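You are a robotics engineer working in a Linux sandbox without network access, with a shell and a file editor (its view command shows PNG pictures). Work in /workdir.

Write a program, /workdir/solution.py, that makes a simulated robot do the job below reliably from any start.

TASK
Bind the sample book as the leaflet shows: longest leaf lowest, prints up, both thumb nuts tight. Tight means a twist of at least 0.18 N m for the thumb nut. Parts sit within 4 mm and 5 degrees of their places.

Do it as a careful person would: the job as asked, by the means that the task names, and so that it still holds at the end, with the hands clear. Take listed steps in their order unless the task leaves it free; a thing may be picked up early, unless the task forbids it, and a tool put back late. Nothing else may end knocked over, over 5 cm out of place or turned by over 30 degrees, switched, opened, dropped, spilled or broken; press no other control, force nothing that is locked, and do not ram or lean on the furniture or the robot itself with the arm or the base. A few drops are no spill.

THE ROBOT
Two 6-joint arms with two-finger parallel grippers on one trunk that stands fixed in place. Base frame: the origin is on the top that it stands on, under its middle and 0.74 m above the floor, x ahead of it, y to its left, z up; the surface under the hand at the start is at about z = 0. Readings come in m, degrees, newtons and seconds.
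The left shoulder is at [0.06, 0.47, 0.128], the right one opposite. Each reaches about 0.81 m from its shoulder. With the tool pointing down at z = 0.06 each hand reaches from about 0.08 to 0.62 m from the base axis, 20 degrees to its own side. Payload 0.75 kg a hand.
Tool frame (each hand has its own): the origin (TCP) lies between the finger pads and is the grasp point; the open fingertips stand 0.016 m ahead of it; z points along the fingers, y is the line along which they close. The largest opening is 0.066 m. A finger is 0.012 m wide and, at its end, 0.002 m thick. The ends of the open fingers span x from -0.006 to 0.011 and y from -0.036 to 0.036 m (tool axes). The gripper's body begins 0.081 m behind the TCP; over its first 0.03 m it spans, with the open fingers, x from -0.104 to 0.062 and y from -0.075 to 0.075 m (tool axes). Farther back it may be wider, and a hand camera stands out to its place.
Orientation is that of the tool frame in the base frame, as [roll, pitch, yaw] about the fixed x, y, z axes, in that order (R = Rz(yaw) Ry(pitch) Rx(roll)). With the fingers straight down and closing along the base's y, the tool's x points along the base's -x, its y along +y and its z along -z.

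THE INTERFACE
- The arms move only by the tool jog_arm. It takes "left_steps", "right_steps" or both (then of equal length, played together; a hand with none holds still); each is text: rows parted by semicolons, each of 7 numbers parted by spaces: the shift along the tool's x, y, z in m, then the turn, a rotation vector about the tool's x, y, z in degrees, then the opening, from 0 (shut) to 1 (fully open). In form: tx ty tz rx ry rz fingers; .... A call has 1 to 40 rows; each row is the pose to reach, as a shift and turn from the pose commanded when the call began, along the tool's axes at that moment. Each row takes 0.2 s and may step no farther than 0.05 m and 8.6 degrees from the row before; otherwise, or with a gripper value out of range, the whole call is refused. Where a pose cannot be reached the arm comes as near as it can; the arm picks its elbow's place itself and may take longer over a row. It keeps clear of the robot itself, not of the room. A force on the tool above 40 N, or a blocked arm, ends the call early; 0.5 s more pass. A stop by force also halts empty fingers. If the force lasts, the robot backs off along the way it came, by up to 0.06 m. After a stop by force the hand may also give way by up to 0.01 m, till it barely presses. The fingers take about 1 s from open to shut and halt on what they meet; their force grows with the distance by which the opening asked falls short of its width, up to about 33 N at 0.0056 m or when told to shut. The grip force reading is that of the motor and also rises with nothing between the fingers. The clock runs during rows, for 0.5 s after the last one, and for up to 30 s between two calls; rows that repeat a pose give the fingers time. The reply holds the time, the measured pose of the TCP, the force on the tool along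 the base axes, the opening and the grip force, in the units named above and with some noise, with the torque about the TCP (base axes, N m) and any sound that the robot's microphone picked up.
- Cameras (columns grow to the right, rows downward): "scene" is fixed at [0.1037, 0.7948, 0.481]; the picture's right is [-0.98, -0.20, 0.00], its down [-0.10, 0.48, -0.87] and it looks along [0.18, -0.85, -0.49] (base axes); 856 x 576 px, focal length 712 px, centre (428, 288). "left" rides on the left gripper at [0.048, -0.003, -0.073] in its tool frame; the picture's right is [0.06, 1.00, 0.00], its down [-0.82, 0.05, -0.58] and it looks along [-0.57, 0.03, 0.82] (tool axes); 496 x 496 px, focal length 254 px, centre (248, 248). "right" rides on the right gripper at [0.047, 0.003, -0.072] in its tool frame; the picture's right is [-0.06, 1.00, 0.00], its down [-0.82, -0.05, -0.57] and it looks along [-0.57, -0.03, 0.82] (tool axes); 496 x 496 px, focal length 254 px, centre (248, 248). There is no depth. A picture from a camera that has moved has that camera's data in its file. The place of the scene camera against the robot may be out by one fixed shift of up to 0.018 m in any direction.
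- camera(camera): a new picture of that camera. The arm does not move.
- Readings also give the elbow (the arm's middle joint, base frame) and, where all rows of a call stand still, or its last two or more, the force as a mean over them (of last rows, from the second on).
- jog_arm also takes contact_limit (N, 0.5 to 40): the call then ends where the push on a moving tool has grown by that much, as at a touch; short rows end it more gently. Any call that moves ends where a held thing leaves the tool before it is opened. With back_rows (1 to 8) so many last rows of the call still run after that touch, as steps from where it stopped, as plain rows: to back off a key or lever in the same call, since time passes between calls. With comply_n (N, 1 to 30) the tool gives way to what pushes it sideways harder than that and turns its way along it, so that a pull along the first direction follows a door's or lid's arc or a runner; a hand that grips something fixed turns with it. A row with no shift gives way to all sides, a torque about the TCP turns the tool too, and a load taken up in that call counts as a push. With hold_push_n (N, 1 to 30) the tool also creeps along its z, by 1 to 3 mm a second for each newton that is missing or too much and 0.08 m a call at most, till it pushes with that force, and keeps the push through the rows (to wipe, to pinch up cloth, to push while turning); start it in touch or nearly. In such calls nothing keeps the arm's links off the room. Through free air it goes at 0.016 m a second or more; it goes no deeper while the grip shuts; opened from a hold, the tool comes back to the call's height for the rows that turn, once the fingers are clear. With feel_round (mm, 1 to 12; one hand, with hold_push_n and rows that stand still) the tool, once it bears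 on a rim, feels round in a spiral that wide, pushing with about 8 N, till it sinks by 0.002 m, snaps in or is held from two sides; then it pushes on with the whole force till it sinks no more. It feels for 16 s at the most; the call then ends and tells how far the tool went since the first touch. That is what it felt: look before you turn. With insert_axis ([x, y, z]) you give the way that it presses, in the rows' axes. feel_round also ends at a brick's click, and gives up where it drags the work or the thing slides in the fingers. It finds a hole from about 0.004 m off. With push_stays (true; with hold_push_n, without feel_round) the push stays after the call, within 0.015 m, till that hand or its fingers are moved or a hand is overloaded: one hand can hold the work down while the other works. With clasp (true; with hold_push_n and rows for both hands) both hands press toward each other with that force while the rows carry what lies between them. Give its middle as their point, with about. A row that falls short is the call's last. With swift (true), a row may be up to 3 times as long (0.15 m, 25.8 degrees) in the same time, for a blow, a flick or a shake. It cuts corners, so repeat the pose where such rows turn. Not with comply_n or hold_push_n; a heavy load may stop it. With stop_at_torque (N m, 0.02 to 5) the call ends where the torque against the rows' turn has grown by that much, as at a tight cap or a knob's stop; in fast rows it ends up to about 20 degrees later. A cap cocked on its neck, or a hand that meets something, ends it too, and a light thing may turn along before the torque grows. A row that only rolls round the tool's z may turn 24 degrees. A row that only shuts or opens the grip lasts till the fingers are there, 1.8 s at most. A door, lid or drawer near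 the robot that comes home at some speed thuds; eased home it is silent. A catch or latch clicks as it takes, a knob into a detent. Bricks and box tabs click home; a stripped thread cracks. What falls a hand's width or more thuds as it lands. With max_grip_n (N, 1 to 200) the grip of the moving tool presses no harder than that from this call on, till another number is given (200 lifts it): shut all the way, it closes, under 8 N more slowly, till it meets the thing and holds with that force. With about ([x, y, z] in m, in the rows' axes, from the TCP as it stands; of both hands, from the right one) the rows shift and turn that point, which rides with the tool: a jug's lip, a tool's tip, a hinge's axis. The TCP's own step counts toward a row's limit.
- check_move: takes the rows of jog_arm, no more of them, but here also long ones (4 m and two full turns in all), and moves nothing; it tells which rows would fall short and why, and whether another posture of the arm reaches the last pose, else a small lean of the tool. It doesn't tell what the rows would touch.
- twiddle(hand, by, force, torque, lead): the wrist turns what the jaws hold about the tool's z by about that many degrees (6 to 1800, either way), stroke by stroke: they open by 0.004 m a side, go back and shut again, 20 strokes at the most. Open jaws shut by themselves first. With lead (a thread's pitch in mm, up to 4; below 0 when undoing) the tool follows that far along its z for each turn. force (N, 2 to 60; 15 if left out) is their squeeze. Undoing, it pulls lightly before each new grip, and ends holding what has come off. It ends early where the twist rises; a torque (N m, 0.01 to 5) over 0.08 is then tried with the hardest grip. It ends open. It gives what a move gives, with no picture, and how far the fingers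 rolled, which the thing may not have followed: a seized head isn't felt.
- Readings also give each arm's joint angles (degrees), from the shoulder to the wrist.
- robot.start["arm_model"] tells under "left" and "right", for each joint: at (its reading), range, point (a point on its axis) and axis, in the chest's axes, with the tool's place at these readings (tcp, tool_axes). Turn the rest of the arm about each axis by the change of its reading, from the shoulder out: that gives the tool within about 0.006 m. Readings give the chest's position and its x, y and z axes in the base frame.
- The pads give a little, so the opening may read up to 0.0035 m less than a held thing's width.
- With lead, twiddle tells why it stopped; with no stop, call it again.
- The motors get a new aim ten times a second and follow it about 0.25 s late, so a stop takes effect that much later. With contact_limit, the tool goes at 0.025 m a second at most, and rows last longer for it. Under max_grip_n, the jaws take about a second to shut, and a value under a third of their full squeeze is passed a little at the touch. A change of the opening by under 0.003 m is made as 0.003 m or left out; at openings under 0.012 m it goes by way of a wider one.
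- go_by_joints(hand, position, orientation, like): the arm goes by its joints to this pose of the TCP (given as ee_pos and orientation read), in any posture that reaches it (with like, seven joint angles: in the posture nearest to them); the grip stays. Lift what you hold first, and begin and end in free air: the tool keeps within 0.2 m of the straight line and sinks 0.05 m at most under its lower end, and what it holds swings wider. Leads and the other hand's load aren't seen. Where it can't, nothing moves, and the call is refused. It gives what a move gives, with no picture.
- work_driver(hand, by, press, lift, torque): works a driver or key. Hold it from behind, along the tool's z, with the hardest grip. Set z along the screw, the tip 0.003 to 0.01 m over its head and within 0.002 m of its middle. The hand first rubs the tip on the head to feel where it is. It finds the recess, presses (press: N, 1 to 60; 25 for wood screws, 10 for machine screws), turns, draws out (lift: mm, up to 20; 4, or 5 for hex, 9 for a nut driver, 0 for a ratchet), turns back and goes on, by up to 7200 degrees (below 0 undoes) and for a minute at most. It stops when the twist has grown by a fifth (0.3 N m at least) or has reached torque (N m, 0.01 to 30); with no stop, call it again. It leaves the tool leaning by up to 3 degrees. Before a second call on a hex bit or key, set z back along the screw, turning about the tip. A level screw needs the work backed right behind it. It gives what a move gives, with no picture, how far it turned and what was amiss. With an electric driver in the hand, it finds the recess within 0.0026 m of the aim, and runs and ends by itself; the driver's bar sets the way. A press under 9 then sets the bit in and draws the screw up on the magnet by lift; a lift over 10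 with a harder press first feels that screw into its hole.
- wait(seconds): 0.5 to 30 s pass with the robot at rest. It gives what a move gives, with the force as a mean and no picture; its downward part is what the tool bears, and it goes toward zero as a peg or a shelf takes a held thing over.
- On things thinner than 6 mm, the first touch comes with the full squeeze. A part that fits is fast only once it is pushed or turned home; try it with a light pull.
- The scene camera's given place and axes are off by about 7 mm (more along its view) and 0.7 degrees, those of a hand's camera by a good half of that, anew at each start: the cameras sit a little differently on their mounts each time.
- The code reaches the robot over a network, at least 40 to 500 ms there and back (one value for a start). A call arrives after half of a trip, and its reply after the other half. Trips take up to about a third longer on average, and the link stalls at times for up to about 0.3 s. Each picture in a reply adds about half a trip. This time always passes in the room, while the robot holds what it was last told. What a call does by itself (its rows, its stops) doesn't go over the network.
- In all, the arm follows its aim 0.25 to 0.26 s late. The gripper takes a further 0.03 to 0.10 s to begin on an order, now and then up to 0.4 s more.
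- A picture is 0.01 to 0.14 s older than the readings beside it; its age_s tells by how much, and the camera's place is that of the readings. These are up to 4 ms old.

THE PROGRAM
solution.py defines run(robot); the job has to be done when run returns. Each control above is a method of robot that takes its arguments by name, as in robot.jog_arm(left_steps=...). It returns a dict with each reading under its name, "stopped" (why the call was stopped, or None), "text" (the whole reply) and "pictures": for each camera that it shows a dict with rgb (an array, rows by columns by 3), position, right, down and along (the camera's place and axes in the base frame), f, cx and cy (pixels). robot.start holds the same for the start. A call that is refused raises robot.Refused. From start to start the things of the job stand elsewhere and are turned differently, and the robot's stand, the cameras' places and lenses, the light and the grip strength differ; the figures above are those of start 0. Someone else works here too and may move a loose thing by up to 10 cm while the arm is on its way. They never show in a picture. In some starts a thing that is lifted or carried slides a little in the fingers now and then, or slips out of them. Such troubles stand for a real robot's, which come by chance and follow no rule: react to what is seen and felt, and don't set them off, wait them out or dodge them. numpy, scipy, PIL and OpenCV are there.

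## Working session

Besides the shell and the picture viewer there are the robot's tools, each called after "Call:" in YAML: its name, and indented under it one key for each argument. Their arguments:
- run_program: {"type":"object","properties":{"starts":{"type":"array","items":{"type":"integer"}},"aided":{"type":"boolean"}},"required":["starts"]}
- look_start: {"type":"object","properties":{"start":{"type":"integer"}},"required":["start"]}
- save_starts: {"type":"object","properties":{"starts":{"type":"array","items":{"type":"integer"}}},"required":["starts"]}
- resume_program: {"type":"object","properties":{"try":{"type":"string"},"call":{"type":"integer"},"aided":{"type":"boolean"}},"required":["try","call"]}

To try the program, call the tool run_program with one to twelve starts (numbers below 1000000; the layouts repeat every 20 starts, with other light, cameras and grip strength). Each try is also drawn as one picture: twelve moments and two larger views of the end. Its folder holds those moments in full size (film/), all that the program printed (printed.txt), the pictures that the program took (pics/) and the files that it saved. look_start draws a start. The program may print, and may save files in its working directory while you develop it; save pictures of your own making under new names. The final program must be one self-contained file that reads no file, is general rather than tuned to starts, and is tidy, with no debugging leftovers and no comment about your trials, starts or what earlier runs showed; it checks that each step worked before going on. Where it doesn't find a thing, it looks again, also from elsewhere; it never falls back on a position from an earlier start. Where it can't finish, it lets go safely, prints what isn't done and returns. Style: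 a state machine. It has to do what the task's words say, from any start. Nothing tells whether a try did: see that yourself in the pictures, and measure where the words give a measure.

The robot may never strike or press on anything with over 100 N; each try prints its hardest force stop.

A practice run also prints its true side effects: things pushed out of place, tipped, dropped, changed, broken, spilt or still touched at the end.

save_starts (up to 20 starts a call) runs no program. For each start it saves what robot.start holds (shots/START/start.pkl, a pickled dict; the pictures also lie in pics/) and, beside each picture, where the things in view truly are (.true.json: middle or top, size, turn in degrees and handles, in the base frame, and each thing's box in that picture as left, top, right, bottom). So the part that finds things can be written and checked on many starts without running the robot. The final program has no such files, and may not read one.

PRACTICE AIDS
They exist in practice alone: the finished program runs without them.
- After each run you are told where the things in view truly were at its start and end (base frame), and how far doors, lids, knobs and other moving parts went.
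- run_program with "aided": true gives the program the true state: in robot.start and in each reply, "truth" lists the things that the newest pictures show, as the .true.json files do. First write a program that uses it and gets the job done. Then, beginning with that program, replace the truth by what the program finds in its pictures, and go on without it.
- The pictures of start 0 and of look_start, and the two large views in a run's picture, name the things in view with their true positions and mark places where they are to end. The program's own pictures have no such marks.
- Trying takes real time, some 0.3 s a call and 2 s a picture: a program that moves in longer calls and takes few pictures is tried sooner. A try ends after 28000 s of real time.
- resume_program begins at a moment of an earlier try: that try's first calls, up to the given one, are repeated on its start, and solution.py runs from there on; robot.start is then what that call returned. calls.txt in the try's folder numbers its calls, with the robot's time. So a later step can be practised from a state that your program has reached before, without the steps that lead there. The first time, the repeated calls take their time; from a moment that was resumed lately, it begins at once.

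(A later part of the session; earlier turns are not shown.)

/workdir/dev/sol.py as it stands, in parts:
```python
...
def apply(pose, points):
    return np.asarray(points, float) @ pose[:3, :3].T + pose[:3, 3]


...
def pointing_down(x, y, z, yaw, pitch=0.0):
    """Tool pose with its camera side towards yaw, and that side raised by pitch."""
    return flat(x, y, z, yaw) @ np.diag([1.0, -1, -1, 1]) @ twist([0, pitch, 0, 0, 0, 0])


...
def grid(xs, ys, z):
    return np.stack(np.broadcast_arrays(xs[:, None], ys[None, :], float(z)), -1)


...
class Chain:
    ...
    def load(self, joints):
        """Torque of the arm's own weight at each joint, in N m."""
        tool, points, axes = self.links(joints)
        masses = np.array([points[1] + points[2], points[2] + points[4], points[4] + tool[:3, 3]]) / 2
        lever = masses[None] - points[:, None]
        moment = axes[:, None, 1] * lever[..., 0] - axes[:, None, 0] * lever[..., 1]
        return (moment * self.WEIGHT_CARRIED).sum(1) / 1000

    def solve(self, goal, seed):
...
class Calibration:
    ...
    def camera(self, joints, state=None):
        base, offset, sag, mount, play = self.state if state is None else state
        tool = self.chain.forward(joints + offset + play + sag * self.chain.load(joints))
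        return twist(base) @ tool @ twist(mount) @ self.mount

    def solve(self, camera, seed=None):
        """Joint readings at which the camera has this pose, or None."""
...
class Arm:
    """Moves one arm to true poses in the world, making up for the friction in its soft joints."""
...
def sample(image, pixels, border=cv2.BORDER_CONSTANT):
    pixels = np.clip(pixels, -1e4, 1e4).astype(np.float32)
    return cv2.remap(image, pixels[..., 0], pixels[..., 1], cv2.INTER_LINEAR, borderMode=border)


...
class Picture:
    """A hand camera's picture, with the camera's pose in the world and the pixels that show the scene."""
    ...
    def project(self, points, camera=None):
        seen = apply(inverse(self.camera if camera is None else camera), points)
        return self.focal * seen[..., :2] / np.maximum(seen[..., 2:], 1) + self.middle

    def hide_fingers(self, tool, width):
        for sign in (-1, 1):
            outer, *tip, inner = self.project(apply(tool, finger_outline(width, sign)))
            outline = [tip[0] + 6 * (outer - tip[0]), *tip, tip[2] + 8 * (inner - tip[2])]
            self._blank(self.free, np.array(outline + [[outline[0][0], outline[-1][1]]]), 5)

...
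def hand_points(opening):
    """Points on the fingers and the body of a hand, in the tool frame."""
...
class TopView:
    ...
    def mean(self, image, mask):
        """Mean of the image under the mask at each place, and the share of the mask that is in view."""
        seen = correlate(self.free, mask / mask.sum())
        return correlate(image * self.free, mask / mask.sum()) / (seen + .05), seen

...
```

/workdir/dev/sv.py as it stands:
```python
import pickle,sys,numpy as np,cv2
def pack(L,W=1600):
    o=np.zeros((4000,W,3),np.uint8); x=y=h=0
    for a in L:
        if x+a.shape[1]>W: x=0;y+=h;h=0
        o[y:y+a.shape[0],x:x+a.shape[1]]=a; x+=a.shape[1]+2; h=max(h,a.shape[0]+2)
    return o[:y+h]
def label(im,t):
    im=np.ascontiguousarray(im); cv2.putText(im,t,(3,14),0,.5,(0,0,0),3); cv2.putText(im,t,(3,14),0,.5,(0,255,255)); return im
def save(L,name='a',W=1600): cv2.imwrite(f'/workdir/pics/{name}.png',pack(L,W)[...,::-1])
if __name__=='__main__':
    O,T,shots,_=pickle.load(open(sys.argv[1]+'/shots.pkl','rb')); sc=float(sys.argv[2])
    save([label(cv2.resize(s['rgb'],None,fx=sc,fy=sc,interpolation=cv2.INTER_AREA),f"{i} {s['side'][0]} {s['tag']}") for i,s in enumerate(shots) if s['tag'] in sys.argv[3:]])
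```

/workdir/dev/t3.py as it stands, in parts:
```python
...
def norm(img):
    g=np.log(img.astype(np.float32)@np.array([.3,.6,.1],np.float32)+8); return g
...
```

View /workdir/pics/a.png

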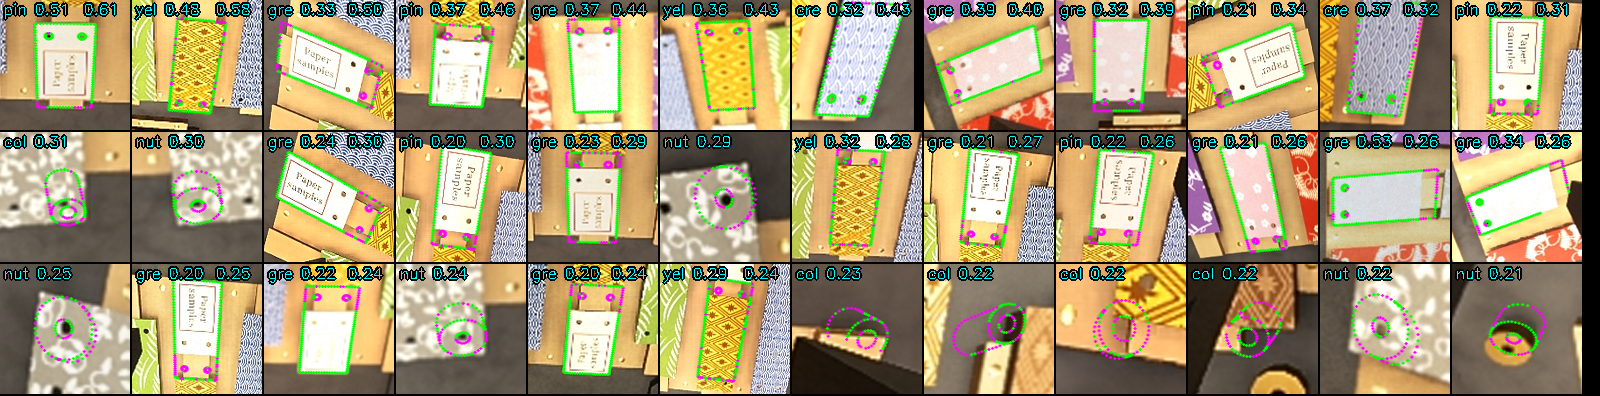

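```bash
cd /workdir/dev; cat > v7.py <<'E'
from ut import *
class R: pass
r=R(); r.start=pickle.load(open('../shots/0/start.pkl','rb')); a=Arm(r,'left')
G=grid(np.arange(10,630,20),np.arange(-10,590,20),14).reshape(-1,3)
G=G[(np.hypot(*(G[:,:2]-[60,470]).T)>130)&(np.hypot(*G[:,:2].T)>60)&(np.hypot(*(G[:,:2]-[60,470]).T)<720)]
C=[]
for x in range(100,461,40):
  for y in range(80,541,40):
    for yaw in range(-180,180,45):
      for pitch in(10,25):
        T=pointing_down(x,y,250,yaw,pitch); P=apply(T,hand_points(66))
        if np.hypot(*P[:,:2].T).min()<70 or x>400 or np.hypot(x-60,y-470)<230: continue
        q=a.solve(T,margin=8)
        if q is None or q[4]<35: continue
        p=Picture(dict(rgb=np.zeros((496,496,3)),f=254,cx=248,cy=248),T@a.mount); p.hide_fingers(T,66)
        ok=np.linalg.norm(G[:,:2]-p.camera[:2,3],axis=1)<.85*p.camera[2,3]
        for d in((25,0,0),(-25,0,0),(0,25,0),(0,-25,0)): ok&=sample(p.free,p.project(G+d)[None])[0]>.99
        C.append(((x,y,yaw,pitch),ok,q))
n=np.zeros(len(G))
for k in range(11):
    v,ok,q=max(C,key=lambda c:(c[1]*.2**n).sum()); n+=ok; print(v,q.round(),'%.2f %.2f'%((n>0).mean(),(n>1).mean()))
print(G[n==0][:,:2].tolist()[:30])
E
export OMP_NUM_THREADS=1 OPENBLAS_NUM_THREADS=1; python3 v7.py
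```

```text
(340, 240, 45, 25) [ 53.   1.  88. -25.  94. -83.] 0.48 0.00
(380, 320, -135, 25) [ 13.   6.  82.  22. 105.  62.] 0.73 0.21
(220, 80, -180, 25) [ 58.  21.  60.  23. 111.  64.] 0.86 0.41
(340, 480, -180, 25) [ -2.   1.  88.  -1. 116.  -2.] 0.93 0.61
(380, 160, -90, 25) [ 35.   6.  82.  21.  78. 123.] 0.97 0.69
(340, 320, 45, 25) [ 44. -10. 101. -25.  89. -91.] 0.98 0.80
(180, 120, -180, 25) [ 60.   9.  78.  22. 105.  63.] 1.00 0.88
(380, 400, 90, 25) [ 26.  -1.  90. -23. 101. -67.] 1.00 0.92
(340, 120, 45, 25) [ 62.  22.  58. -25. 105. -79.] 1.00 0.96
(180, 240, -180, 25) [ 48. -10. 100.  19. 106.  51.] 1.00 0.98
(380, 240, 90, 25) [ 45.  18.  65. -19. 114. -51.] 1.00 0.99
[]
```

```bash
cd /workdir && ls -la . src dev && wc -l src/*.py && cat src/a_head.py src/b_arm.py
```

```text
.:
total 96
drwxr-xr-x  8 agent agent  4096 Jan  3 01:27 .
drwxr-xr-x 22 root  root   4096 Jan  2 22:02 ..
drwxr-xr-x  2 agent agent  4096 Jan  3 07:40 dev
drwxr-xr-x  2 agent agent  4096 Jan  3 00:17 pics
drwxr-xr-x 37 agent agent  4096 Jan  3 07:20 runs
drwxr-xr-x 22 agent agent  4096 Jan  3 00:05 shots
-rw-r--r--  1 agent agent 57430 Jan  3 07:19 solution.py
drwxr-xr-x  2 agent agent  4096 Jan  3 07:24 src
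drwxr-xr-x  3 agent agent  4096 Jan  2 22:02 start0
-rw-r--r--  1 agent agent   739 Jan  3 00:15 tab.py

dev:
total 317248
drwxr-xr-x 2 agent agent      4096 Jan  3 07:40 .
drwxr-xr-x 8 agent agent      4096 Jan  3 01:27 ..
-rw-r--r-- 1 agent agent      4433 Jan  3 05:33 a1.py
-rw-r--r-- 1 agent agent      3518 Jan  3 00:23 base.py
-rw-r--r-- 1 agent agent      3184 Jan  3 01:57 c1.py
-rw-r--r-- 1 agent agent      1351 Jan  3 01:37 c2.py
-rw-r--r-- 1 agent agent       763 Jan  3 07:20 calls.py
-rw-r--r-- 1 agent agent 208182058 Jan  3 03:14 data1.pkl
-rw-r--r-- 1 agent agent       474 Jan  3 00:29 dump.py
-rw-r--r-- 1 agent agent      1619 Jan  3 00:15 e1.py
-rw-r--r-- 1 agent agent      2303 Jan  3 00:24 e2.py
-rw-r--r-- 1 agent agent      1731 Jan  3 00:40 e3.py
-rw-r--r-- 1 agent agent       819 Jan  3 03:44 f.py
-rw-r--r-- 1 agent agent      1445 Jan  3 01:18 g1.py
-rw-r--r-- 1 agent agent      1661 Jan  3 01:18 g2.py
-rw-r--r-- 1 agent agent       417 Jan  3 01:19 g3.py
-rw-r--r-- 1 agent agent       804 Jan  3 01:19 g4.py
-rw-r--r-- 1 agent agent       858 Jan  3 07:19 k1.py
-rw-r--r-- 1 agent agent      1507 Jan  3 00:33 lat.pkl
-rw-r--r-- 1 agent agent      4132 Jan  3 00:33 lat.py
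-rw-r--r-- 1 agent agent       482 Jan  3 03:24 mk.py
-rw-r--r-- 1 agent agent       691 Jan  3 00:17 mont.py
-rw-r--r-- 1 agent agent      3148 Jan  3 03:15 mounts.pkl
-rw-r--r-- 1 agent agent      1127 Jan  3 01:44 p1.py
-rw-r--r-- 1 agent agent      1233 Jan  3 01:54 p2.py
-rw-r--r-- 1 agent agent      1019 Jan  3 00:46 plot.py
-rw-r--r-- 1 agent agent      1778 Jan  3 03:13 r1.py
-rw-r--r-- 1 agent agent       769 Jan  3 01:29 shim.py
-rw-r--r-- 1 agent agent     65016 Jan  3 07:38 sol.py
-rw-r--r-- 1 agent agent       779 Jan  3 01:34 sv.py
-rw-r--r-- 1 agent agent       511 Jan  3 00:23 t1.py
-rw-r--r-- 1 agent agent       605 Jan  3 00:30 t2.py
-rw-r--r-- 1 agent agent      1658 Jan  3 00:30 t3.py
-rw-r--r-- 1 agent agent      2308 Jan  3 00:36 t4.py
-rw-r--r-- 1 agent agent      3950 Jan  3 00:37 t5.py
-rw-r--r-- 1 agent agent      1132 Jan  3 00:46 t6.py
-rw-r--r-- 1 agent agent      2787 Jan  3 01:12 t7.py
-rw-r--r-- 1 agent agent      1160 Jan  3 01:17 t8.py
-rw-r--r-- 1 agent agent       425 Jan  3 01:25 tab2.py
-rw-r--r-- 1 agent agent       816 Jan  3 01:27 u1.py
-rw-r--r-- 1 agent agent       670 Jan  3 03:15 u2.py
-rw-r--r-- 1 agent agent      1335 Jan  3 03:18 u3.py
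-rw-r--r-- 1 agent agent      1928 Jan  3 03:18 u4.py
-rw-r--r-- 1 agent agent      1249 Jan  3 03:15 ut.py
-rw-r--r-- 1 agent agent       297 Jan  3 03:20 v1.py
-rw-r--r-- 1 agent agent       901 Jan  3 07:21 v2.py
-rw-r--r-- 1 agent agent      1969 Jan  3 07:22 v3.py
-rw-r--r-- 1 agent agent 116390704 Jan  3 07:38 v4.pkl
-rw-r--r-- 1 agent agent      1119 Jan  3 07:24 v4.py
-rw-r--r-- 1 agent agent       861 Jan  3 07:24 v5.py
-rw-r--r-- 1 agent agent      1369 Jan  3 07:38 v6.py
-rw-r--r-- 1 agent agent      1154 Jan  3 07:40 v7.py
-rw-r--r-- 1 agent agent       781 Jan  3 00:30 vis.py
-rw-r--r-- 1 agent agent      1205 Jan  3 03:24 w1.py
-rw-r--r-- 1 agent agent       623 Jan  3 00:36 zoom.py

src:
total 88
drwxr-xr-x 2 agent agent  4096 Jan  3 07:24 .
drwxr-xr-x 8 agent agent  4096 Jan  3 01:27 ..
-rw-r--r-- 1 agent agent  2159 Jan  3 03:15 a_head.py
-rw-r--r-- 1 agent agent 13199 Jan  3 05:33 b_arm.py
-rw-r--r-- 1 agent agent 10313 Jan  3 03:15 c_vision.py
-rw-r--r-- 1 agent agent  7341 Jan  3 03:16 d_outline.py
-rw-r--r-- 1 agent agent  9760 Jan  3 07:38 e_scene.py
-rw-r--r-- 1 agent agent  6331 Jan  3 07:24 f_find.py
-rw-r--r-- 1 agent agent  5041 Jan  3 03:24 g_plan.py
-rw-r--r-- 1 agent agent 10853 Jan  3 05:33 h_job.py
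   85 src/a_head.py
  279 src/b_arm.py
  208 src/c_vision.py
  124 src/d_outline.py
  186 src/e_scene.py
  119 src/f_find.py
   97 src/g_plan.py
  233 src/h_job.py
 1331 total
"""Binds the sample book: leaves (longest first), spacer collars, binding bar, thumb nuts.

Lengths are in mm and angles in degrees. The world frame lies on the table under the middle of the
book back, with y along the book and away from its posts. Each arm learns where it truly is in that
frame from the print on the book back, as its hand camera sees it.
"""
import functools
import itertools

import cv2
import numpy as np
from scipy import ndimage
from scipy.spatial.transform import Rotation

# ---------------------------------------------------------------- poses


def frame(rotation=None, shift=(0, 0, 0)):
    pose = np.eye(4)
    if rotation is not None:
        pose[:3, :3] = rotation
    pose[:3, 3] = shift
    return pose


def shifted(x=0.0, y=0.0, z=0.0):
    return frame(shift=(x, y, z))


def twist(motion):
    """Pose from a rotation vector and a shift."""
    motion = np.asarray(motion, float)
    return frame(cv2.Rodrigues(np.radians(motion[:3]))[0], motion[3:])


def untwist(pose):
    return np.r_[Rotation.from_matrix(pose[:3, :3]).as_rotvec(degrees=True), pose[:3, 3]]


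def inverse(pose):
    return frame(pose[:3, :3].T, -pose[:3, 3] @ pose[:3, :3])


def apply(pose, points):
    return np.asarray(points, float) @ pose[:3, :3].T + pose[:3, 3]


def flat(x, y, z=0.0, yaw=0.0):
    return twist([0, 0, yaw, x, y, z])


def yaw_of(pose):
    return np.degrees(np.arctan2(pose[1, 0], pose[0, 0]))


def tilt_of(pose):
    return np.degrees(np.arccos(np.clip(pose[2, 2], -1, 1)))


def wrapped(angle):
    return (angle + 180) % 360 - 180


def pointing_down(x, y, z, yaw, pitch=0.0):
    """Tool pose with its camera side towards yaw, and that side raised by pitch."""
    return flat(x, y, z, yaw) @ np.diag([1.0, -1, -1, 1]) @ twist([0, pitch, 0, 0, 0, 0])


def between(a, b, share):
    step = untwist(inverse(a) @ b)
    return a @ twist(step * share)


def box_corners(low, high):
    return np.array(list(itertools.product(*zip(low, high))), float)


def grid(xs, ys, z):
    return np.stack(np.broadcast_arrays(xs[:, None], ys[None, :], float(z)), -1)


class Trouble(Exception):
    """A step did not work out."""


# ---------------------------------------------------------------- arms

JOINTS = [0, 1, 3, 4, 5, 6]
OPENING = 66.0
THREAD_PITCH = 1.25
CAMERA_MOUNTS = {
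    "left": frame(Rotation.from_euler("xyz", [-35.1, 0, 86.6], degrees=True).as_matrix(), (48, -3, -73)),
    "right": frame(Rotation.from_euler("xyz", [-35.1, 0, 93.4], degrees=True).as_matrix(), (48, 3, -73)),
}


def camera_pose(picture):
    axes = np.c_[picture["right"], picture["down"], picture["along"]]
    return frame(Rotation.from_matrix(axes).as_matrix(), np.array(picture["position"]) * 1000)


def tool_reading(reply, side):
    turn = Rotation.from_euler("xyz", reply[side + "_orientation"], degrees=True)
    return frame(turn.as_matrix(), np.array(reply[side + "_ee_pos"]) * 1000)


class Chain:
    """The kinematics of one arm as the robot itself reckons them, in the base frame."""

    WEIGHT_CARRIED = 9.8 * np.array([.8, .9, .9]) * (np.arange(6)[:, None] <= [1, 2, 5])

    def __init__(self, model, chest):
        self.rest = np.array(model["at"])[JOINTS]
        self.limits = np.array(model["range"])[JOINTS]
        self.points = (np.array(model["point"])[JOINTS] + chest) * 1000
        axes = np.array(model["axis"])[JOINTS]
        self.axes = axes / np.linalg.norm(axes, axis=1)[:, None]
        turn = Rotation.from_matrix(np.array(model["tool_axes"]).T)
        self.tool = frame(turn.as_matrix(), (np.array(model["tcp"]) + chest) * 1000)

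    def links(self, joints):
        """Tool pose, and a point and the axis of each joint."""
        turn, shift = np.eye(3), np.zeros(3)
        points, axes = np.empty((6, 3)), np.empty((6, 3))
        for i, angle in enumerate(np.radians(joints - self.rest)):
            points[i], axes[i] = turn @ self.points[i] + shift, turn @ self.axes[i]
            turn = turn @ cv2.Rodrigues(self.axes[i] * angle)[0]
            shift = points[i] - turn @ self.points[i]
        return frame(turn, shift) @ self.tool, points, axes

    def forward(self, joints):
        return self.links(joints)[0]

    def load(self, joints):
        """Torque of the arm's own weight at each joint, in N m."""
        tool, points, axes = self.links(joints)
        masses = np.array([points[1] + points[2], points[2] + points[4], points[4] + tool[:3, 3]]) / 2
        lever = masses[None] - points[:, None]
        moment = axes[:, None, 1] * lever[..., 0] - axes[:, None, 0] * lever[..., 1]
        return (moment * self.WEIGHT_CARRIED).sum(1) / 1000

    def solve(self, goal, seed):
        joints = np.array(seed, float)
        for _ in range(25):
            tool, points, axes = self.links(joints)
            turn = np.radians(untwist(goal @ inverse(tool))[:3])
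            error = np.r_[goal[:3, 3] - tool[:3, 3], turn * 200]
            if np.linalg.norm(error) < .01:
                return joints
            slope = np.c_[np.cross(axes, tool[:3, 3] - points), axes * 200].T
            step = np.degrees(np.linalg.solve(slope.T @ slope + 5 * np.eye(6), slope.T @ error))
            joints += step * min(1, 30 / np.abs(step).max())
        return None

    def seed(self, goal):
        """Joint angles of the usual elbow-up posture, near to those that reach the goal."""
        tool, points, _ = self.links(self.rest)
        wrist = apply(goal @ inverse(tool), points[4])
        bearing = [np.degrees(np.arctan2(*(p - points[0])[1::-1])) for p in (points[4], wrist)]
        joints = np.array([self.rest[0] + wrapped(bearing[1] - bearing[0]) * self.axes[0, 2], 10, 70, 0, 100, 0])
        tool, _, axes = self.links(joints)
        joints[5] = wrapped((yaw_of(goal) - yaw_of(tool)) * np.sign(axes[5, 2]))
        return joints


class Calibration:
    """Kalman filter from the joint readings to the true pose of the hand camera in the world.

    The rows of the state are: place of the base, joint offsets, joint sag for each N m, place of the
    camera on the hand, and joint play, which holds only as long as the joints move little.
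    """

    SPREAD = np.array([[.1, .1, 5, 50, 50, 3], [.7, 1, 1, 3.5, 2, 3.5], [.01, .2, .3, .5, .5, .01],
                       [.4, .4, .4, 4, 4, 4], [.1, .1, .1, .15, .15, .15]])

    def __init__(self, chain, mount):
        self.chain, self.mount = chain, mount
        self.state = np.zeros((5, 6))
        self.covariance = np.diag(self.SPREAD.ravel() ** 2)
        self.joints = chain.rest

    @property
    def base(self):
        return twist(self.state[0])

    def camera(self, joints, state=None):
        base, offset, sag, mount, play = self.state if state is None else state
        tool = self.chain.forward(joints + offset + play + sag * self.chain.load(joints))
        return twist(base) @ tool @ twist(mount) @ self.mount

    def solve(self, camera, seed=None):
        """Joint readings at which the camera has this pose, or None."""
        base, offset, sag, mount, play = self.state
        goal = inverse(twist(base)) @ camera @ inverse(twist(mount) @ self.mount)
        bent = self.chain.solve(goal, self.chain.seed(goal) if seed is None else seed)
        if bent is None:
            return None
        joints = bent - offset - play
        return joints - sag * self.chain.load(joints - sag * self.chain.load(joints))

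    def moved_to(self, joints):
        kept = np.ones((5, 6))
        kept[4] = np.exp(-np.abs(joints - self.joints) / 3 - .03)
        self.joints = joints
        self.state *= kept
        self.covariance *= np.outer(kept, kept)
        self.covariance += np.diag(((1 - kept ** 2) * self.SPREAD ** 2).ravel())

    def _slope(self, state):
        back = inverse(self.camera(self.joints, state))
        steps = np.eye(30).reshape(30, 5, 6) * .01
        return np.array([untwist(self.camera(self.joints, state + step) @ back) / .01 for step in steps]).T

    def camera_covariance(self):
        slope = self._slope(self.state)
        return slope @ self.covariance @ slope.T

    def _gain(self, slope, noise):
        return self.covariance @ slope.T @ np.linalg.inv(slope @ self.covariance @ slope.T + noise)

    def observe_camera(self, camera, noise):
        state = self.state
        for _ in range(3):
            slope = self._slope(state)
            gain = self._gain(slope, noise)
            miss = untwist(camera @ inverse(self.camera(self.joints, state))) + slope @ (state - self.state).ravel()
            state = self.state + (gain @ miss).reshape(5, 6)
        self.state = state
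        self.covariance -= gain @ slope @ self.covariance

    def observe_row(self, row, value, spread):
        slope = np.eye(30)[6 * row:6 * row + 6]
        gain = self._gain(slope, np.diag(np.square(spread)))
        self.state = self.state + (gain @ (value - self.state[row])).reshape(5, 6)
        self.covariance -= gain @ slope @ self.covariance


class Arm:
    """Moves one arm to true poses in the world, making up for the friction in its soft joints."""

    STILL = np.array([.025, .03, .03, .08, .08, .2])

    def __init__(self, robot, side):
        start = robot.start
        self.robot, self.side = robot, side
        self.chain = Chain(start["arm_model"][side], np.array(start["chest position"]))
        self.mount = CAMERA_MOUNTS[side]
        self.calibration = Calibration(self.chain, self.mount)
        self.given_mount = inverse(tool_reading(start, side)) @ camera_pose(start["pictures"][side])
        self.opening = OPENING
        self.held = self.grasp = None
        self.take_readings(start, anchor=True)
        self.sign = 1 if side == "left" else -1
        self.home = self.solve(pointing_down(260, 440 * self.sign, 250, 180))

    def take_readings(self, reply, anchor=False):
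        rough = np.array(reply[self.side + "_joint angles"])[JOINTS]
        fine = self.chain.solve(tool_reading(reply, self.side), rough)
        self.joints = rough if fine is None else fine
        self.width = reply[self.side + "_gripper_width"] * 1000
        self.calibration.moved_to(self.joints)
        if anchor:
            self.aim, self.trim = self.joints.copy(), np.zeros(6)

    def tool(self, joints=None):
        return self.calibration.camera(self.joints if joints is None else joints) @ inverse(self.mount)

    def distance(self, pose):
        """How far a place is from the shoulder, seen from above."""
        return np.linalg.norm((apply(self.calibration.base, self.chain.points[0]) - pose[:3, 3])[:2])

    def solve(self, tool, seed=None, margin=1.0):
        """Joint readings that put the tool at this pose, or None if it is out of reach."""
        joints = self.calibration.solve(tool @ self.mount, seed)
        if joints is None:
            return None
        low, high = self.chain.limits.T
        inside = (joints > low + margin + 1).all() and (joints < high - margin - 1).all()
        return joints if inside and joints[2] > low[2] + 3 * margin else None

    def _friction(self, joints):
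        """How far each joint's aim has to lead it before it moves."""
        return np.array([.13, .17 + .08 * abs(self.chain.load(joints)[1]), .4, .18, .18, .15])

    def _jog(self, aims, **options):
        """Sends the aim through these joint angles."""
        poses = [self.chain.forward(self.aim)]
        dense = []
        for before, after in zip([self.aim] + aims, aims):
            for count in itertools.count(1):
                leg = [before + (after - before) * (k + 1) / count for k in range(count)]
                leg_poses = [self.chain.forward(aim) for aim in leg]
                steps = np.array([untwist(inverse(a) @ b) for a, b in zip(poses[-1:] + leg_poses, leg_poses)])
                if np.linalg.norm(steps[:, :3], axis=1).max() < 8 and np.linalg.norm(steps[:, 3:], axis=1).max() < 36:
                    break
            dense += leg
            poses += leg_poses
        for first in range(0, len(dense), 40):
            rows = [np.r_[np.roll(untwist(inverse(poses[first]) @ pose), 3) / [1e3, 1e3, 1e3, 1, 1, 1],
                          self.opening / OPENING] for pose in poses[first + 1:first + 41]]
            text = "; ".join(" ".join(f"{value:.6f}" for value in row) for row in rows)
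            reply = self.robot.jog_arm(**{self.side + "_steps": text}, **options)
            self.aim = dense[first + len(rows) - 1]
            self.take_readings(reply)
            if reply["stopped"] or np.abs(self.aim - self.joints).max() > 6:
                self.take_readings(reply, anchor=True)
                raise Trouble(f"the {self.side} arm was stopped ({reply['stopped']})")

    def follow(self, path, learn=True):
        """Goes through these joint readings; with learn, what is left over corrects later moves."""
        aims, before, lead = [], self.joints, self.aim - self.joints
        for joints in path:
            moving = np.abs(joints - before) > self.STILL
            way = np.sign(joints - before)
            new_lead = np.where(moving, self.trim + way * self._friction(joints), lead)
            if np.abs(new_lead - lead).max() > .2:
                aims.append(before + new_lead)
            before, lead = np.where(moving, joints, before), new_lead
            aims.append(before + lead)
        self._jog(aims)
        if learn:
            self.trim = np.clip(self.trim + np.where(moving, before - self.joints, 0), -2, 2)

    def line(self, goal, step=12.0, learn=True):
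        """Goes straight to a pose close by."""
        start = self.tool()
        count = int(np.linalg.norm(goal[:3, 3] - start[:3, 3]) / step) + 1
        path = [self.joints]
        for k in range(count):
            path.append(self.solve(between(start, goal, (k + 1) / count), path[-1], margin=0))
            if path[-1] is None:
                raise Trouble(f"a pose is out of the {self.side} arm's reach")
        self.follow(path[1:], learn)

    def settle(self, goal, tolerance=.5, tries=4):
        """Goes straight to a pose in free air and corrects until it is met."""
        for _ in range(tries):
            miss = untwist(inverse(self.tool()) @ goal)
            if np.linalg.norm(miss[3:]) < tolerance and np.linalg.norm(miss[:3]) < tolerance:
                break
            self.line(goal)

    def fingers(self, opening, force=200):
        self.opening = opening
        self._jog([self.aim] * 2, max_grip_n=force)

    def twiddle(self, **options):
        """Screws on what lies between the fingers. Gives how far they rolled and why they stopped."""
        reply = self.robot.twiddle(hand=self.side, lead=THREAD_PITCH, **options)
        self.take_readings(reply, anchor=True)
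        self.opening = self.width
        log("   twiddle", options, reply.get("fingers rolled"), reply.get("strokes"), reply["stopped"], "w %.1f" % self.width)  #D
        return reply.get("fingers rolled", 0), reply["stopped"] or ""

    def picture(self):
        data = self.robot.camera(camera=self.side)["pictures"][self.side]
        joints = self.chain.solve(camera_pose(data) @ inverse(self.given_mount), self.joints)
        if joints is not None:
            self.joints = self.calibration.joints = joints
        picture = Picture(data, self.calibration.camera(self.joints))
        picture.hide_fingers(self.tool(), self.width)
        return picture
```

```bash
cd /workdir && cat src/c_vision.py src/d_outline.py
```

```text
# ---------------------------------------------------------------- pictures

FINGERTIP = 16.25


def finger_outline(width, sign):
    """Corners of a finger as its hand camera sees them, in the tool frame: outer edge, tip, inner edge."""
    corners = np.array([[17.03, 19.25, -25.1], [8.3, 2.42, FINGERTIP], [8.55, -.12, FINGERTIP],
                        [-1.39, -.12, FINGERTIP], [-20.22, 5.22, -35.1]])
    return (corners + [0, width / 2, 0]) * [1, sign, 1]


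def sample(image, pixels, border=cv2.BORDER_CONSTANT):
    pixels = np.clip(pixels, -1e4, 1e4).astype(np.float32)
    return cv2.remap(image, pixels[..., 0], pixels[..., 1], cv2.INTER_LINEAR, borderMode=border)


def blurred(image, sigma):
    return cv2.GaussianBlur(image.astype(np.float32), (0, 0), sigma)


def local_mean(image, weight, sigma):
    return blurred(image * weight, sigma) / (blurred(weight, sigma) + 1e-6)


class Picture:
    """A hand camera's picture, with the camera's pose in the world and the pixels that show the scene."""

    def __init__(self, data, camera):
        self.rgb = np.asarray(data["rgb"], np.float32)
        self.log = np.log(self.rgb @ np.float32([.3, .6, .1]) + 8)
        self.focal, self.middle = data["f"], np.array([data["cx"], data["cy"]]) - .5
        self.camera = camera
        self.free = np.zeros(self.rgb.shape[:2], np.float32)
        self.free[2:-18, 2:-2] = 1

    def smooth(self):
        return blurred(self.rgb, .6)

    def ridges(self):
        """Strength of colour edges (0 to 1) at each pixel, as a vector at twice the angle of their normal."""
        down, right = (slope / (self.smooth.mean(2, keepdims=True) + 60) for slope in np.gradient(self.smooth, axis=(0, 1)))
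        ridges = np.dstack([(right ** 2 - down ** 2).sum(2), 2 * (right * down).sum(2)])
        return ridges / ((right ** 2 + down ** 2).sum(2, keepdims=True) + .07 ** 2)

    def project(self, points, camera=None):
        seen = apply(inverse(self.camera if camera is None else camera), points)
        return self.focal * seen[..., :2] / np.maximum(seen[..., 2:], 1) + self.middle

    def hide_fingers(self, tool, width):
        for sign in (-1, 1):
            outer, *tip, inner = self.project(apply(tool, finger_outline(width, sign)))
            outline = [tip[0] + 6 * (outer - tip[0]), *tip, tip[2] + 8 * (inner - tip[2])]
            self._blank(self.free, np.array(outline + [[outline[0][0], outline[-1][1]]]), 5)

    def without(self, solids):
        """The free pixels less those that these solids, given by their corners, may cover."""
        free = self.free.copy()
        for corners in solids:
            self._blank(free, self.project(corners), 3)
        return free

    @staticmethod
    def _blank(mask, pixels, margin):
        hull = cv2.convexHull(np.clip(pixels, -2e4, 2e4).round().astype(np.int32))
        cv2.fillConvexPoly(mask, hull, 0)
        cv2.polylines(mask, [hull], True, 0, 2 * margin)


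# ---------------------------------------------------------------- the print on the book back

BOARD_TOP = 14.0
BOARD_HALF = np.array([58.0, 118.0])
PRINT_PERIOD = np.array([45.623, 26.189])
PRINT_PHASE = np.array([12.996, 14.891])
PRINT_WAVES = [(7, 7, -139), (2, 2, 119), (8, 8, 105), (6, 6, 103), (3, 5, -87), (4, 4, -78), (1, 3, 75),
               (9, 9, -72), (3, 1, 72), (5, 3, -53), (9, 5, 43), (3, 7, -33), (6, 4, 33), (7, 5, 33),
               (9, 7, 32), (6, 8, -30), (1, 9, 29), (10, 2, -28), (13, 3, -27), (7, 9, 25)]


def lozenge_print(points, blur):
    """Brightness of the book back's lozenge print at points of the world, blurred by so many mm."""
    phase = np.arange(128) / 128 * 2 * np.pi
    tile = sum(size * np.exp(-2 * np.sum((np.pi * blur * np.array([h, k]) / PRINT_PERIOD) ** 2))
               * np.outer(np.cos(k * phase), np.cos(h * phase)) for h, k, size in PRINT_WAVES)
    cells = (points[..., :2] - PRINT_PHASE) / PRINT_PERIOD % 1 * 128
    return sample((tile / tile.std()).astype(np.float32), cells, cv2.BORDER_WRAP)


def print_match(seen, model, weight, sigma):
    """Local correlation between a picture of the board's plane and the print."""
    spread = local_mean(seen * seen, weight, sigma) + 1e-4
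    return local_mean(seen * model, weight, sigma) / np.sqrt(spread * local_mean(model * model, weight, sigma) + 1e-9)


def align_print(picture, free, camera, covariance, low, high, blurs):
    """Refines the camera's pose on the print between the corners low and high.

    Gives the pose, the information that the picture holds on it, and the matching area in square mm.
    """
    prior, stiffness = camera, np.linalg.inv(covariance)
    for blur in blurs:
        cell = max(.6, blur / 2)
        points = grid(np.arange(low[0], high[0], cell), np.arange(low[1], high[1], cell), BOARD_TOP)
        weight = (sample(free, picture.project(points, camera)) > .99).astype(np.float32)
        if weight.sum() * cell ** 2 < 300:
            return prior, np.zeros((6, 6)), 0.0
        model = lozenge_print(points, np.hypot(blur, .25))
        along_x, along_y = (slope[weight > 0] for slope in np.gradient(model, cell))
        model = model - local_mean(model, weight, 5 / cell)
        used = points[weight > 0]
        for _ in range(4):
            seen = local_mean(sample(picture.log, picture.project(points, camera)), weight, blur / cell)
            seen -= local_mean(seen, weight, 5 / cell)
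            match = print_match(seen, model, weight, 5 / cell)[weight > 0]
            gain = np.sqrt(local_mean(seen ** 2, weight, 8 / cell) / (local_mean(model ** 2, weight, 8 / cell) + 1e-6))
            error = (seen / (gain + .002) - model)[weight > 0]
            ray = used - camera[:3, 3]
            pull = np.c_[along_x, along_y, -(along_x * ray[:, 0] + along_y * ray[:, 1]) / ray[:, 2]]
            slope = np.c_[np.radians(np.cross(used, pull)), pull]
            trust = np.clip(match + .3, .1, 1) ** 3 / (1 + error ** 2) * (cell / (4 + 4 * blur)) ** 2
            information = (slope.T * trust) @ slope
            pull_back = stiffness @ untwist(camera @ inverse(prior))
            camera = twist(np.linalg.solve(information + stiffness, (slope.T * trust) @ error - pull_back)) @ camera
    return camera, information, float((match > .55).sum() * cell ** 2)


def slide_onto_print(picture, free, reach):
    """The camera's pose, shifted by up to reach to where the picture best matches the print."""
    cell, pad = 1.0, int(reach)
    xs, ys = (np.arange(-half - pad, half + pad, cell) for half in BOARD_HALF)
    points = grid(xs, ys, BOARD_TOP)
    pixels = picture.project(points[pad:-pad, pad:-pad])
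    weight = (sample(free, pixels) > .99).astype(np.float32)
    seen = local_mean(sample(picture.log, pixels), weight, 1)
    seen = np.clip(seen - local_mean(seen, weight, 4), -.15, .15) * weight
    column, row = cv2.minMaxLoc(cv2.matchTemplate(lozenge_print(points, 1), seen, cv2.TM_CCORR))[3]
    return shifted(row - pad, column - pad) @ picture.camera


def print_guesses(picture):
    """Places and turns of the world frame that fit a patch of the picture to the print, best first."""
    cell, radius = 1.5, 33
    x, y = picture.camera[:2, 3]
    xs, ys = np.arange(x - 330, x + 330, cell), np.arange(y - 330, y + 330, cell)
    pixels = picture.project(grid(xs, ys, BOARD_TOP))
    weight = sample(picture.free, pixels)
    seen = local_mean(sample(picture.log, pixels), weight, 1.5 / cell)
    seen = (seen - local_mean(seen, weight, 4 / cell)) * weight
    seen /= np.sqrt(blurred(seen ** 2, 8 / cell)) + .005
    span = np.arange(-radius, radius + .1, cell)
    patch = grid(span, span, 0)
    guesses = []
    for yaw in range(0, 180, 5):
        model = lozenge_print(apply(flat(*PRINT_PHASE, 0, -yaw), patch), 1.5) * (np.linalg.norm(patch, axis=2) < radius)
        _, score, _, (column, row) = cv2.minMaxLoc(cv2.matchTemplate(seen, model, cv2.TM_CCORR))
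        guesses.append((score, flat(xs[row] + radius, ys[column] + radius, 0, yaw) @ shifted(*-PRINT_PHASE)))
    return [guess for _, guess in sorted(guesses, key=lambda pair: -pair[0])[:4]]


def place_outline(picture, camera):
    """Of the frames that the repeating print allows, the one whose board best covers the print seen.

    Gives the camera's pose in that frame and the share of the board that shows the print.
    """
    cell = 1.25
    span = np.arange(-260, 260, cell)
    points = grid(span, span, BOARD_TOP)
    pixels = picture.project(points, camera)
    weight = sample(picture.free, pixels)
    seen = local_mean(sample(picture.log, pixels), weight, 1 / cell)
    seen -= local_mean(seen, weight, 4 / cell)
    match = print_match(seen, lozenge_print(points, 1.2), weight, 3 / cell) * weight
    size = tuple((2 * BOARD_HALF[::-1] / cell).round().astype(int))
    cover, shown = cv2.blur(match - .3 * weight, size), cv2.blur(np.float32(match > .4), size)
    options = []
    for i, j, yaw in itertools.product(range(-6, 7), range(-12, 13), (0, 180)):
        if (i + j) % 2 == 0:
            board = flat(*(PRINT_PHASE + PRINT_PERIOD * [i, j] / 2), 0, yaw) @ shifted(*-PRINT_PHASE)
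            row, column = ((board[:2, 3] - span[0]) / cell).round().astype(int)
            options.append((cover[row, column], shown[row, column], board))
    _, share, board = max(options, key=lambda option: option[0])
    return inverse(board) @ camera, share


def find_board(picture):
    """The camera's pose in the world from one picture, and the share of the board seen; or None, 0."""
    loose = np.diag(np.square([4, 4, 6, 25, 25, 15]))
    best = None, 0.0
    for guess in print_guesses(picture):
        camera = inverse(guess) @ picture.camera
        for radius, blurs in ((33, (2, 1.2)), (55, (2, 1.2))):
            camera, _, area = align_print(picture, picture.free, camera, loose,
                                          PRINT_PHASE - radius, PRINT_PHASE + radius, blurs)
        if area < 2000:
            continue
        for _ in range(2):
            camera, share = place_outline(picture, camera)
            camera, _, _ = align_print(picture, picture.free, camera, loose, 2 - BOARD_HALF, BOARD_HALF - 2, (2, 1))
        if share > best[1]:
            best = camera, share
        if share > .7:
            break
    return best


# ---------------------------------------------------------------- fitting outlines to pictures


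def strokes(corners, length):
    """Short strokes along a line of corners. An outline has its material on its left, as the camera sees it."""
    runs = [np.linspace(a, b, max(1, round(np.linalg.norm(np.subtract(b, a)) / length)) + 1)
            for a, b in zip(corners, corners[1:])]
    return np.concatenate([np.stack([run[:-1], run[1:]], 1) for run in runs])


def arc(x, y, z, radius, first, last, count):
    angles = np.radians(np.linspace(first, last, count + 1))
    radius = radius / np.cos((angles[1] - angles[0]) / 2)
    return strokes(np.c_[x + radius * np.cos(angles), y + radius * np.sin(angles), np.full(count + 1, z)], 1e3)


class OutlineFit:
    """The pose at which a thing's outline best matches a picture, near to a given pose.

    spread tells how far off that pose may be (turns and shifts along the thing's own axes); face holds
    points of the thing from which its colours are learnt.
    """

    def __init__(self, picture, free, outline, face, pose, spread):
        self.picture, self.free, self.outline = picture, free, outline
        self.start = self.pose = pose
        self.spread = np.array(spread, float)
        self.seen = self.hit = np.zeros(len(outline), bool)
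        self.contrast = 0.0
        pixels = picture.project(apply(pose, face))
        colours = sample(picture.rgb, pixels[None])[0][sample(free, pixels[None])[0] > .99]
        if len(colours) > 10:
            self._search(colours)
            self._refine()

    def _linearised(self):
        """Middle and outward normal of each stroke in the picture, and how the middles move with the pose."""
        ends = self.picture.project(apply(self.pose, self.outline))
        along = ends[:, 1] - ends[:, 0]
        normals = np.c_[-along[:, 1], along[:, 0]] / (np.linalg.norm(along, axis=1)[:, None] + 1e-9)
        points = self.outline.mean(1)
        middles = self.picture.project(apply(self.pose, points))
        moved = [self.picture.project(apply(self.pose @ twist(step), points)) for step in np.eye(6) * .1]
        return middles, normals, (np.stack(moved, -1) - middles[..., None]) / .1

    def _likeness(self, colours, middles, normals):
        """For each pixel, how well its colour goes with the thing's rather than with what is round it."""
        around = (middles[:, None] + normals[:, None] * np.arange(-24, 25, 2)[:, None]).reshape(1, -1, 2)
        around = sample(self.picture.rgb, around, cv2.BORDER_REPLICATE)[0]
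        own, both = (ndimage.gaussian_filter(np.histogramdd(pixels, 20, [(0, 256)] * 3)[0], .8) / len(pixels)
                     for pixels in (colours, around))
        cells = (self.picture.rgb * (20 / 256)).astype(int)
        return np.minimum(own / (both + 2e-4), 1)[cells[..., 0], cells[..., 1], cells[..., 2]].astype(np.float32)

    def _search(self, colours):
        rng = np.random.default_rng(0)
        covariance = np.diag(self.spread ** 2)
        likeness = self._likeness(colours, *self._linearised()[:2])
        for _ in range(9):
            middles, normals, slopes = self._linearised()
            motions = np.r_[np.zeros((1, 6)), rng.multivariate_normal(np.zeros(6), covariance, 400)]
            pixels = middles + np.einsum("nij,kj->kni", slopes, motions)
            scatter = np.median(np.einsum("kni,ni->kn", pixels - middles, normals).std(0))
            blur = float(np.clip(.4 * scatter, .7, 5))
            ridges = sample(blurred(self.picture.ridges, blur), pixels) * (1 + .4 * blur)
            across = ridges[..., 0] * (normals[:, 0] ** 2 - normals[:, 1] ** 2) + 2 * ridges[..., 1] * normals.prod(1)
            soft, step = blurred(likeness, blur), normals * (1.5 + blur)
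            fall = sample(soft, pixels - step) - sample(soft, pixels + step)
            free = sample(self.free, pixels)
            drift = (untwist(inverse(self.start) @ self.pose) + motions) / self.spread
            scores = ((across + fall) * free).sum(1) / (free.sum(1) + 10) - .004 * (drift ** 2).sum(1)
            best = motions[np.argsort(-scores)[:30]]
            self.pose = self.pose @ twist(best[:10].mean(0))
            covariance = .15 * covariance + 1.2 * np.cov(best.T)
        self.contrast = float((fall[0] * free[0]).sum() / (free[0].sum() + 10))

    def _refine(self):
        offsets = np.arange(-4, 4.01, .25)
        stiffness = np.diag(np.r_[self.spread, .25] ** -2)
        for window in (2, 1.2, .8, .8):
            middles, normals, slopes = self._linearised()
            pixels = middles[:, None] + normals[:, None] * offsets[:, None]
            profile = sample(self.picture.smooth, pixels)
            rise = np.linalg.norm(profile[:, 4:] - profile[:, :-4], axis=2) / (profile.mean((1, 2))[:, None] + 60)
            places = offsets[3:-3]
            peaks = (rise[:, 1:-1] >= rise[:, :-2]) & (rise[:, 1:-1] > rise[:, 2:])
            pick = np.argmax(peaks * rise[:, 1:-1] * np.exp(-.5 * (places / (1.5 * window)) ** 2), 1)
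            before, top, after = (rise[np.arange(len(pick)), pick + k] for k in range(3))
            miss = places[pick] + np.clip(.125 * (after - before) / (2 * top - before - after + 1e-6), -.2, .2)
            self.seen = sample(self.free, middles[None])[0] > .99
            strength = self.seen * peaks.any(1) * top / (top + .06)
            slope = np.c_[np.einsum("ni,nij->nj", normals, slopes), np.ones(len(miss))]
            drift, step = np.r_[untwist(inverse(self.start) @ self.pose), 0], np.zeros(7)
            for _ in range(5):
                weight = strength / (1 + ((miss - slope @ step) / (.5 * window)) ** 2) ** 2 / .6 ** 2
                step = np.linalg.solve((slope.T * weight) @ slope + stiffness,
                                       (slope.T * weight) @ miss - stiffness @ drift)
            self.pose = self.pose @ twist(step[:6])
            self.hit = (strength > .3) & (np.abs(miss - slope @ step) < .7)

    def share(self, which=slice(None)):
        """Share of these strokes, where they are in view, that lie on an edge in the picture."""
        return self.hit[which].sum() / (self.seen[which].sum() + 1)


def fit_camera_mount(pictures, mount):
    """The camera's true pose on its hand, from the open fingers' outline in its pictures."""
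    brightest = np.max([picture.rgb for picture in pictures], 0)
    data = dict(rgb=brightest, f=pictures[0].focal, cx=pictures[0].middle[0] + .5, cy=pictures[0].middle[1] + .5)
    picture = Picture(data, mount)
    corners = [finger_outline(OPENING, sign) for sign in (-1, 1)]
    edges = [strokes(line, 1.5) for finger in corners for line in (finger[:2], finger[2:])]
    half = len(edges) // 2
    outline = np.concatenate([edge[:, ::-1] for edge in edges[:half]] + edges[half:])
    face = np.concatenate([np.linspace(finger[1:4].mean(0), finger[[0, 4]].mean(0), 40)[15:] for finger in corners])
    centred = shifted(*-mount[:3, 3])
    for start in np.r_[np.zeros((1, 3)), 4 * np.eye(3), -4 * np.eye(3)]:
        fit = OutlineFit(picture, picture.free, apply(centred, outline), apply(centred, face),
                         shifted(*mount[:3, 3] + start), [.35, .35, .35, 4, 4, 4])
        if fit.share() > .8:
            return inverse(fit.pose @ centred) @ mount
    raise Trouble("the fingers' outline was not found")
```

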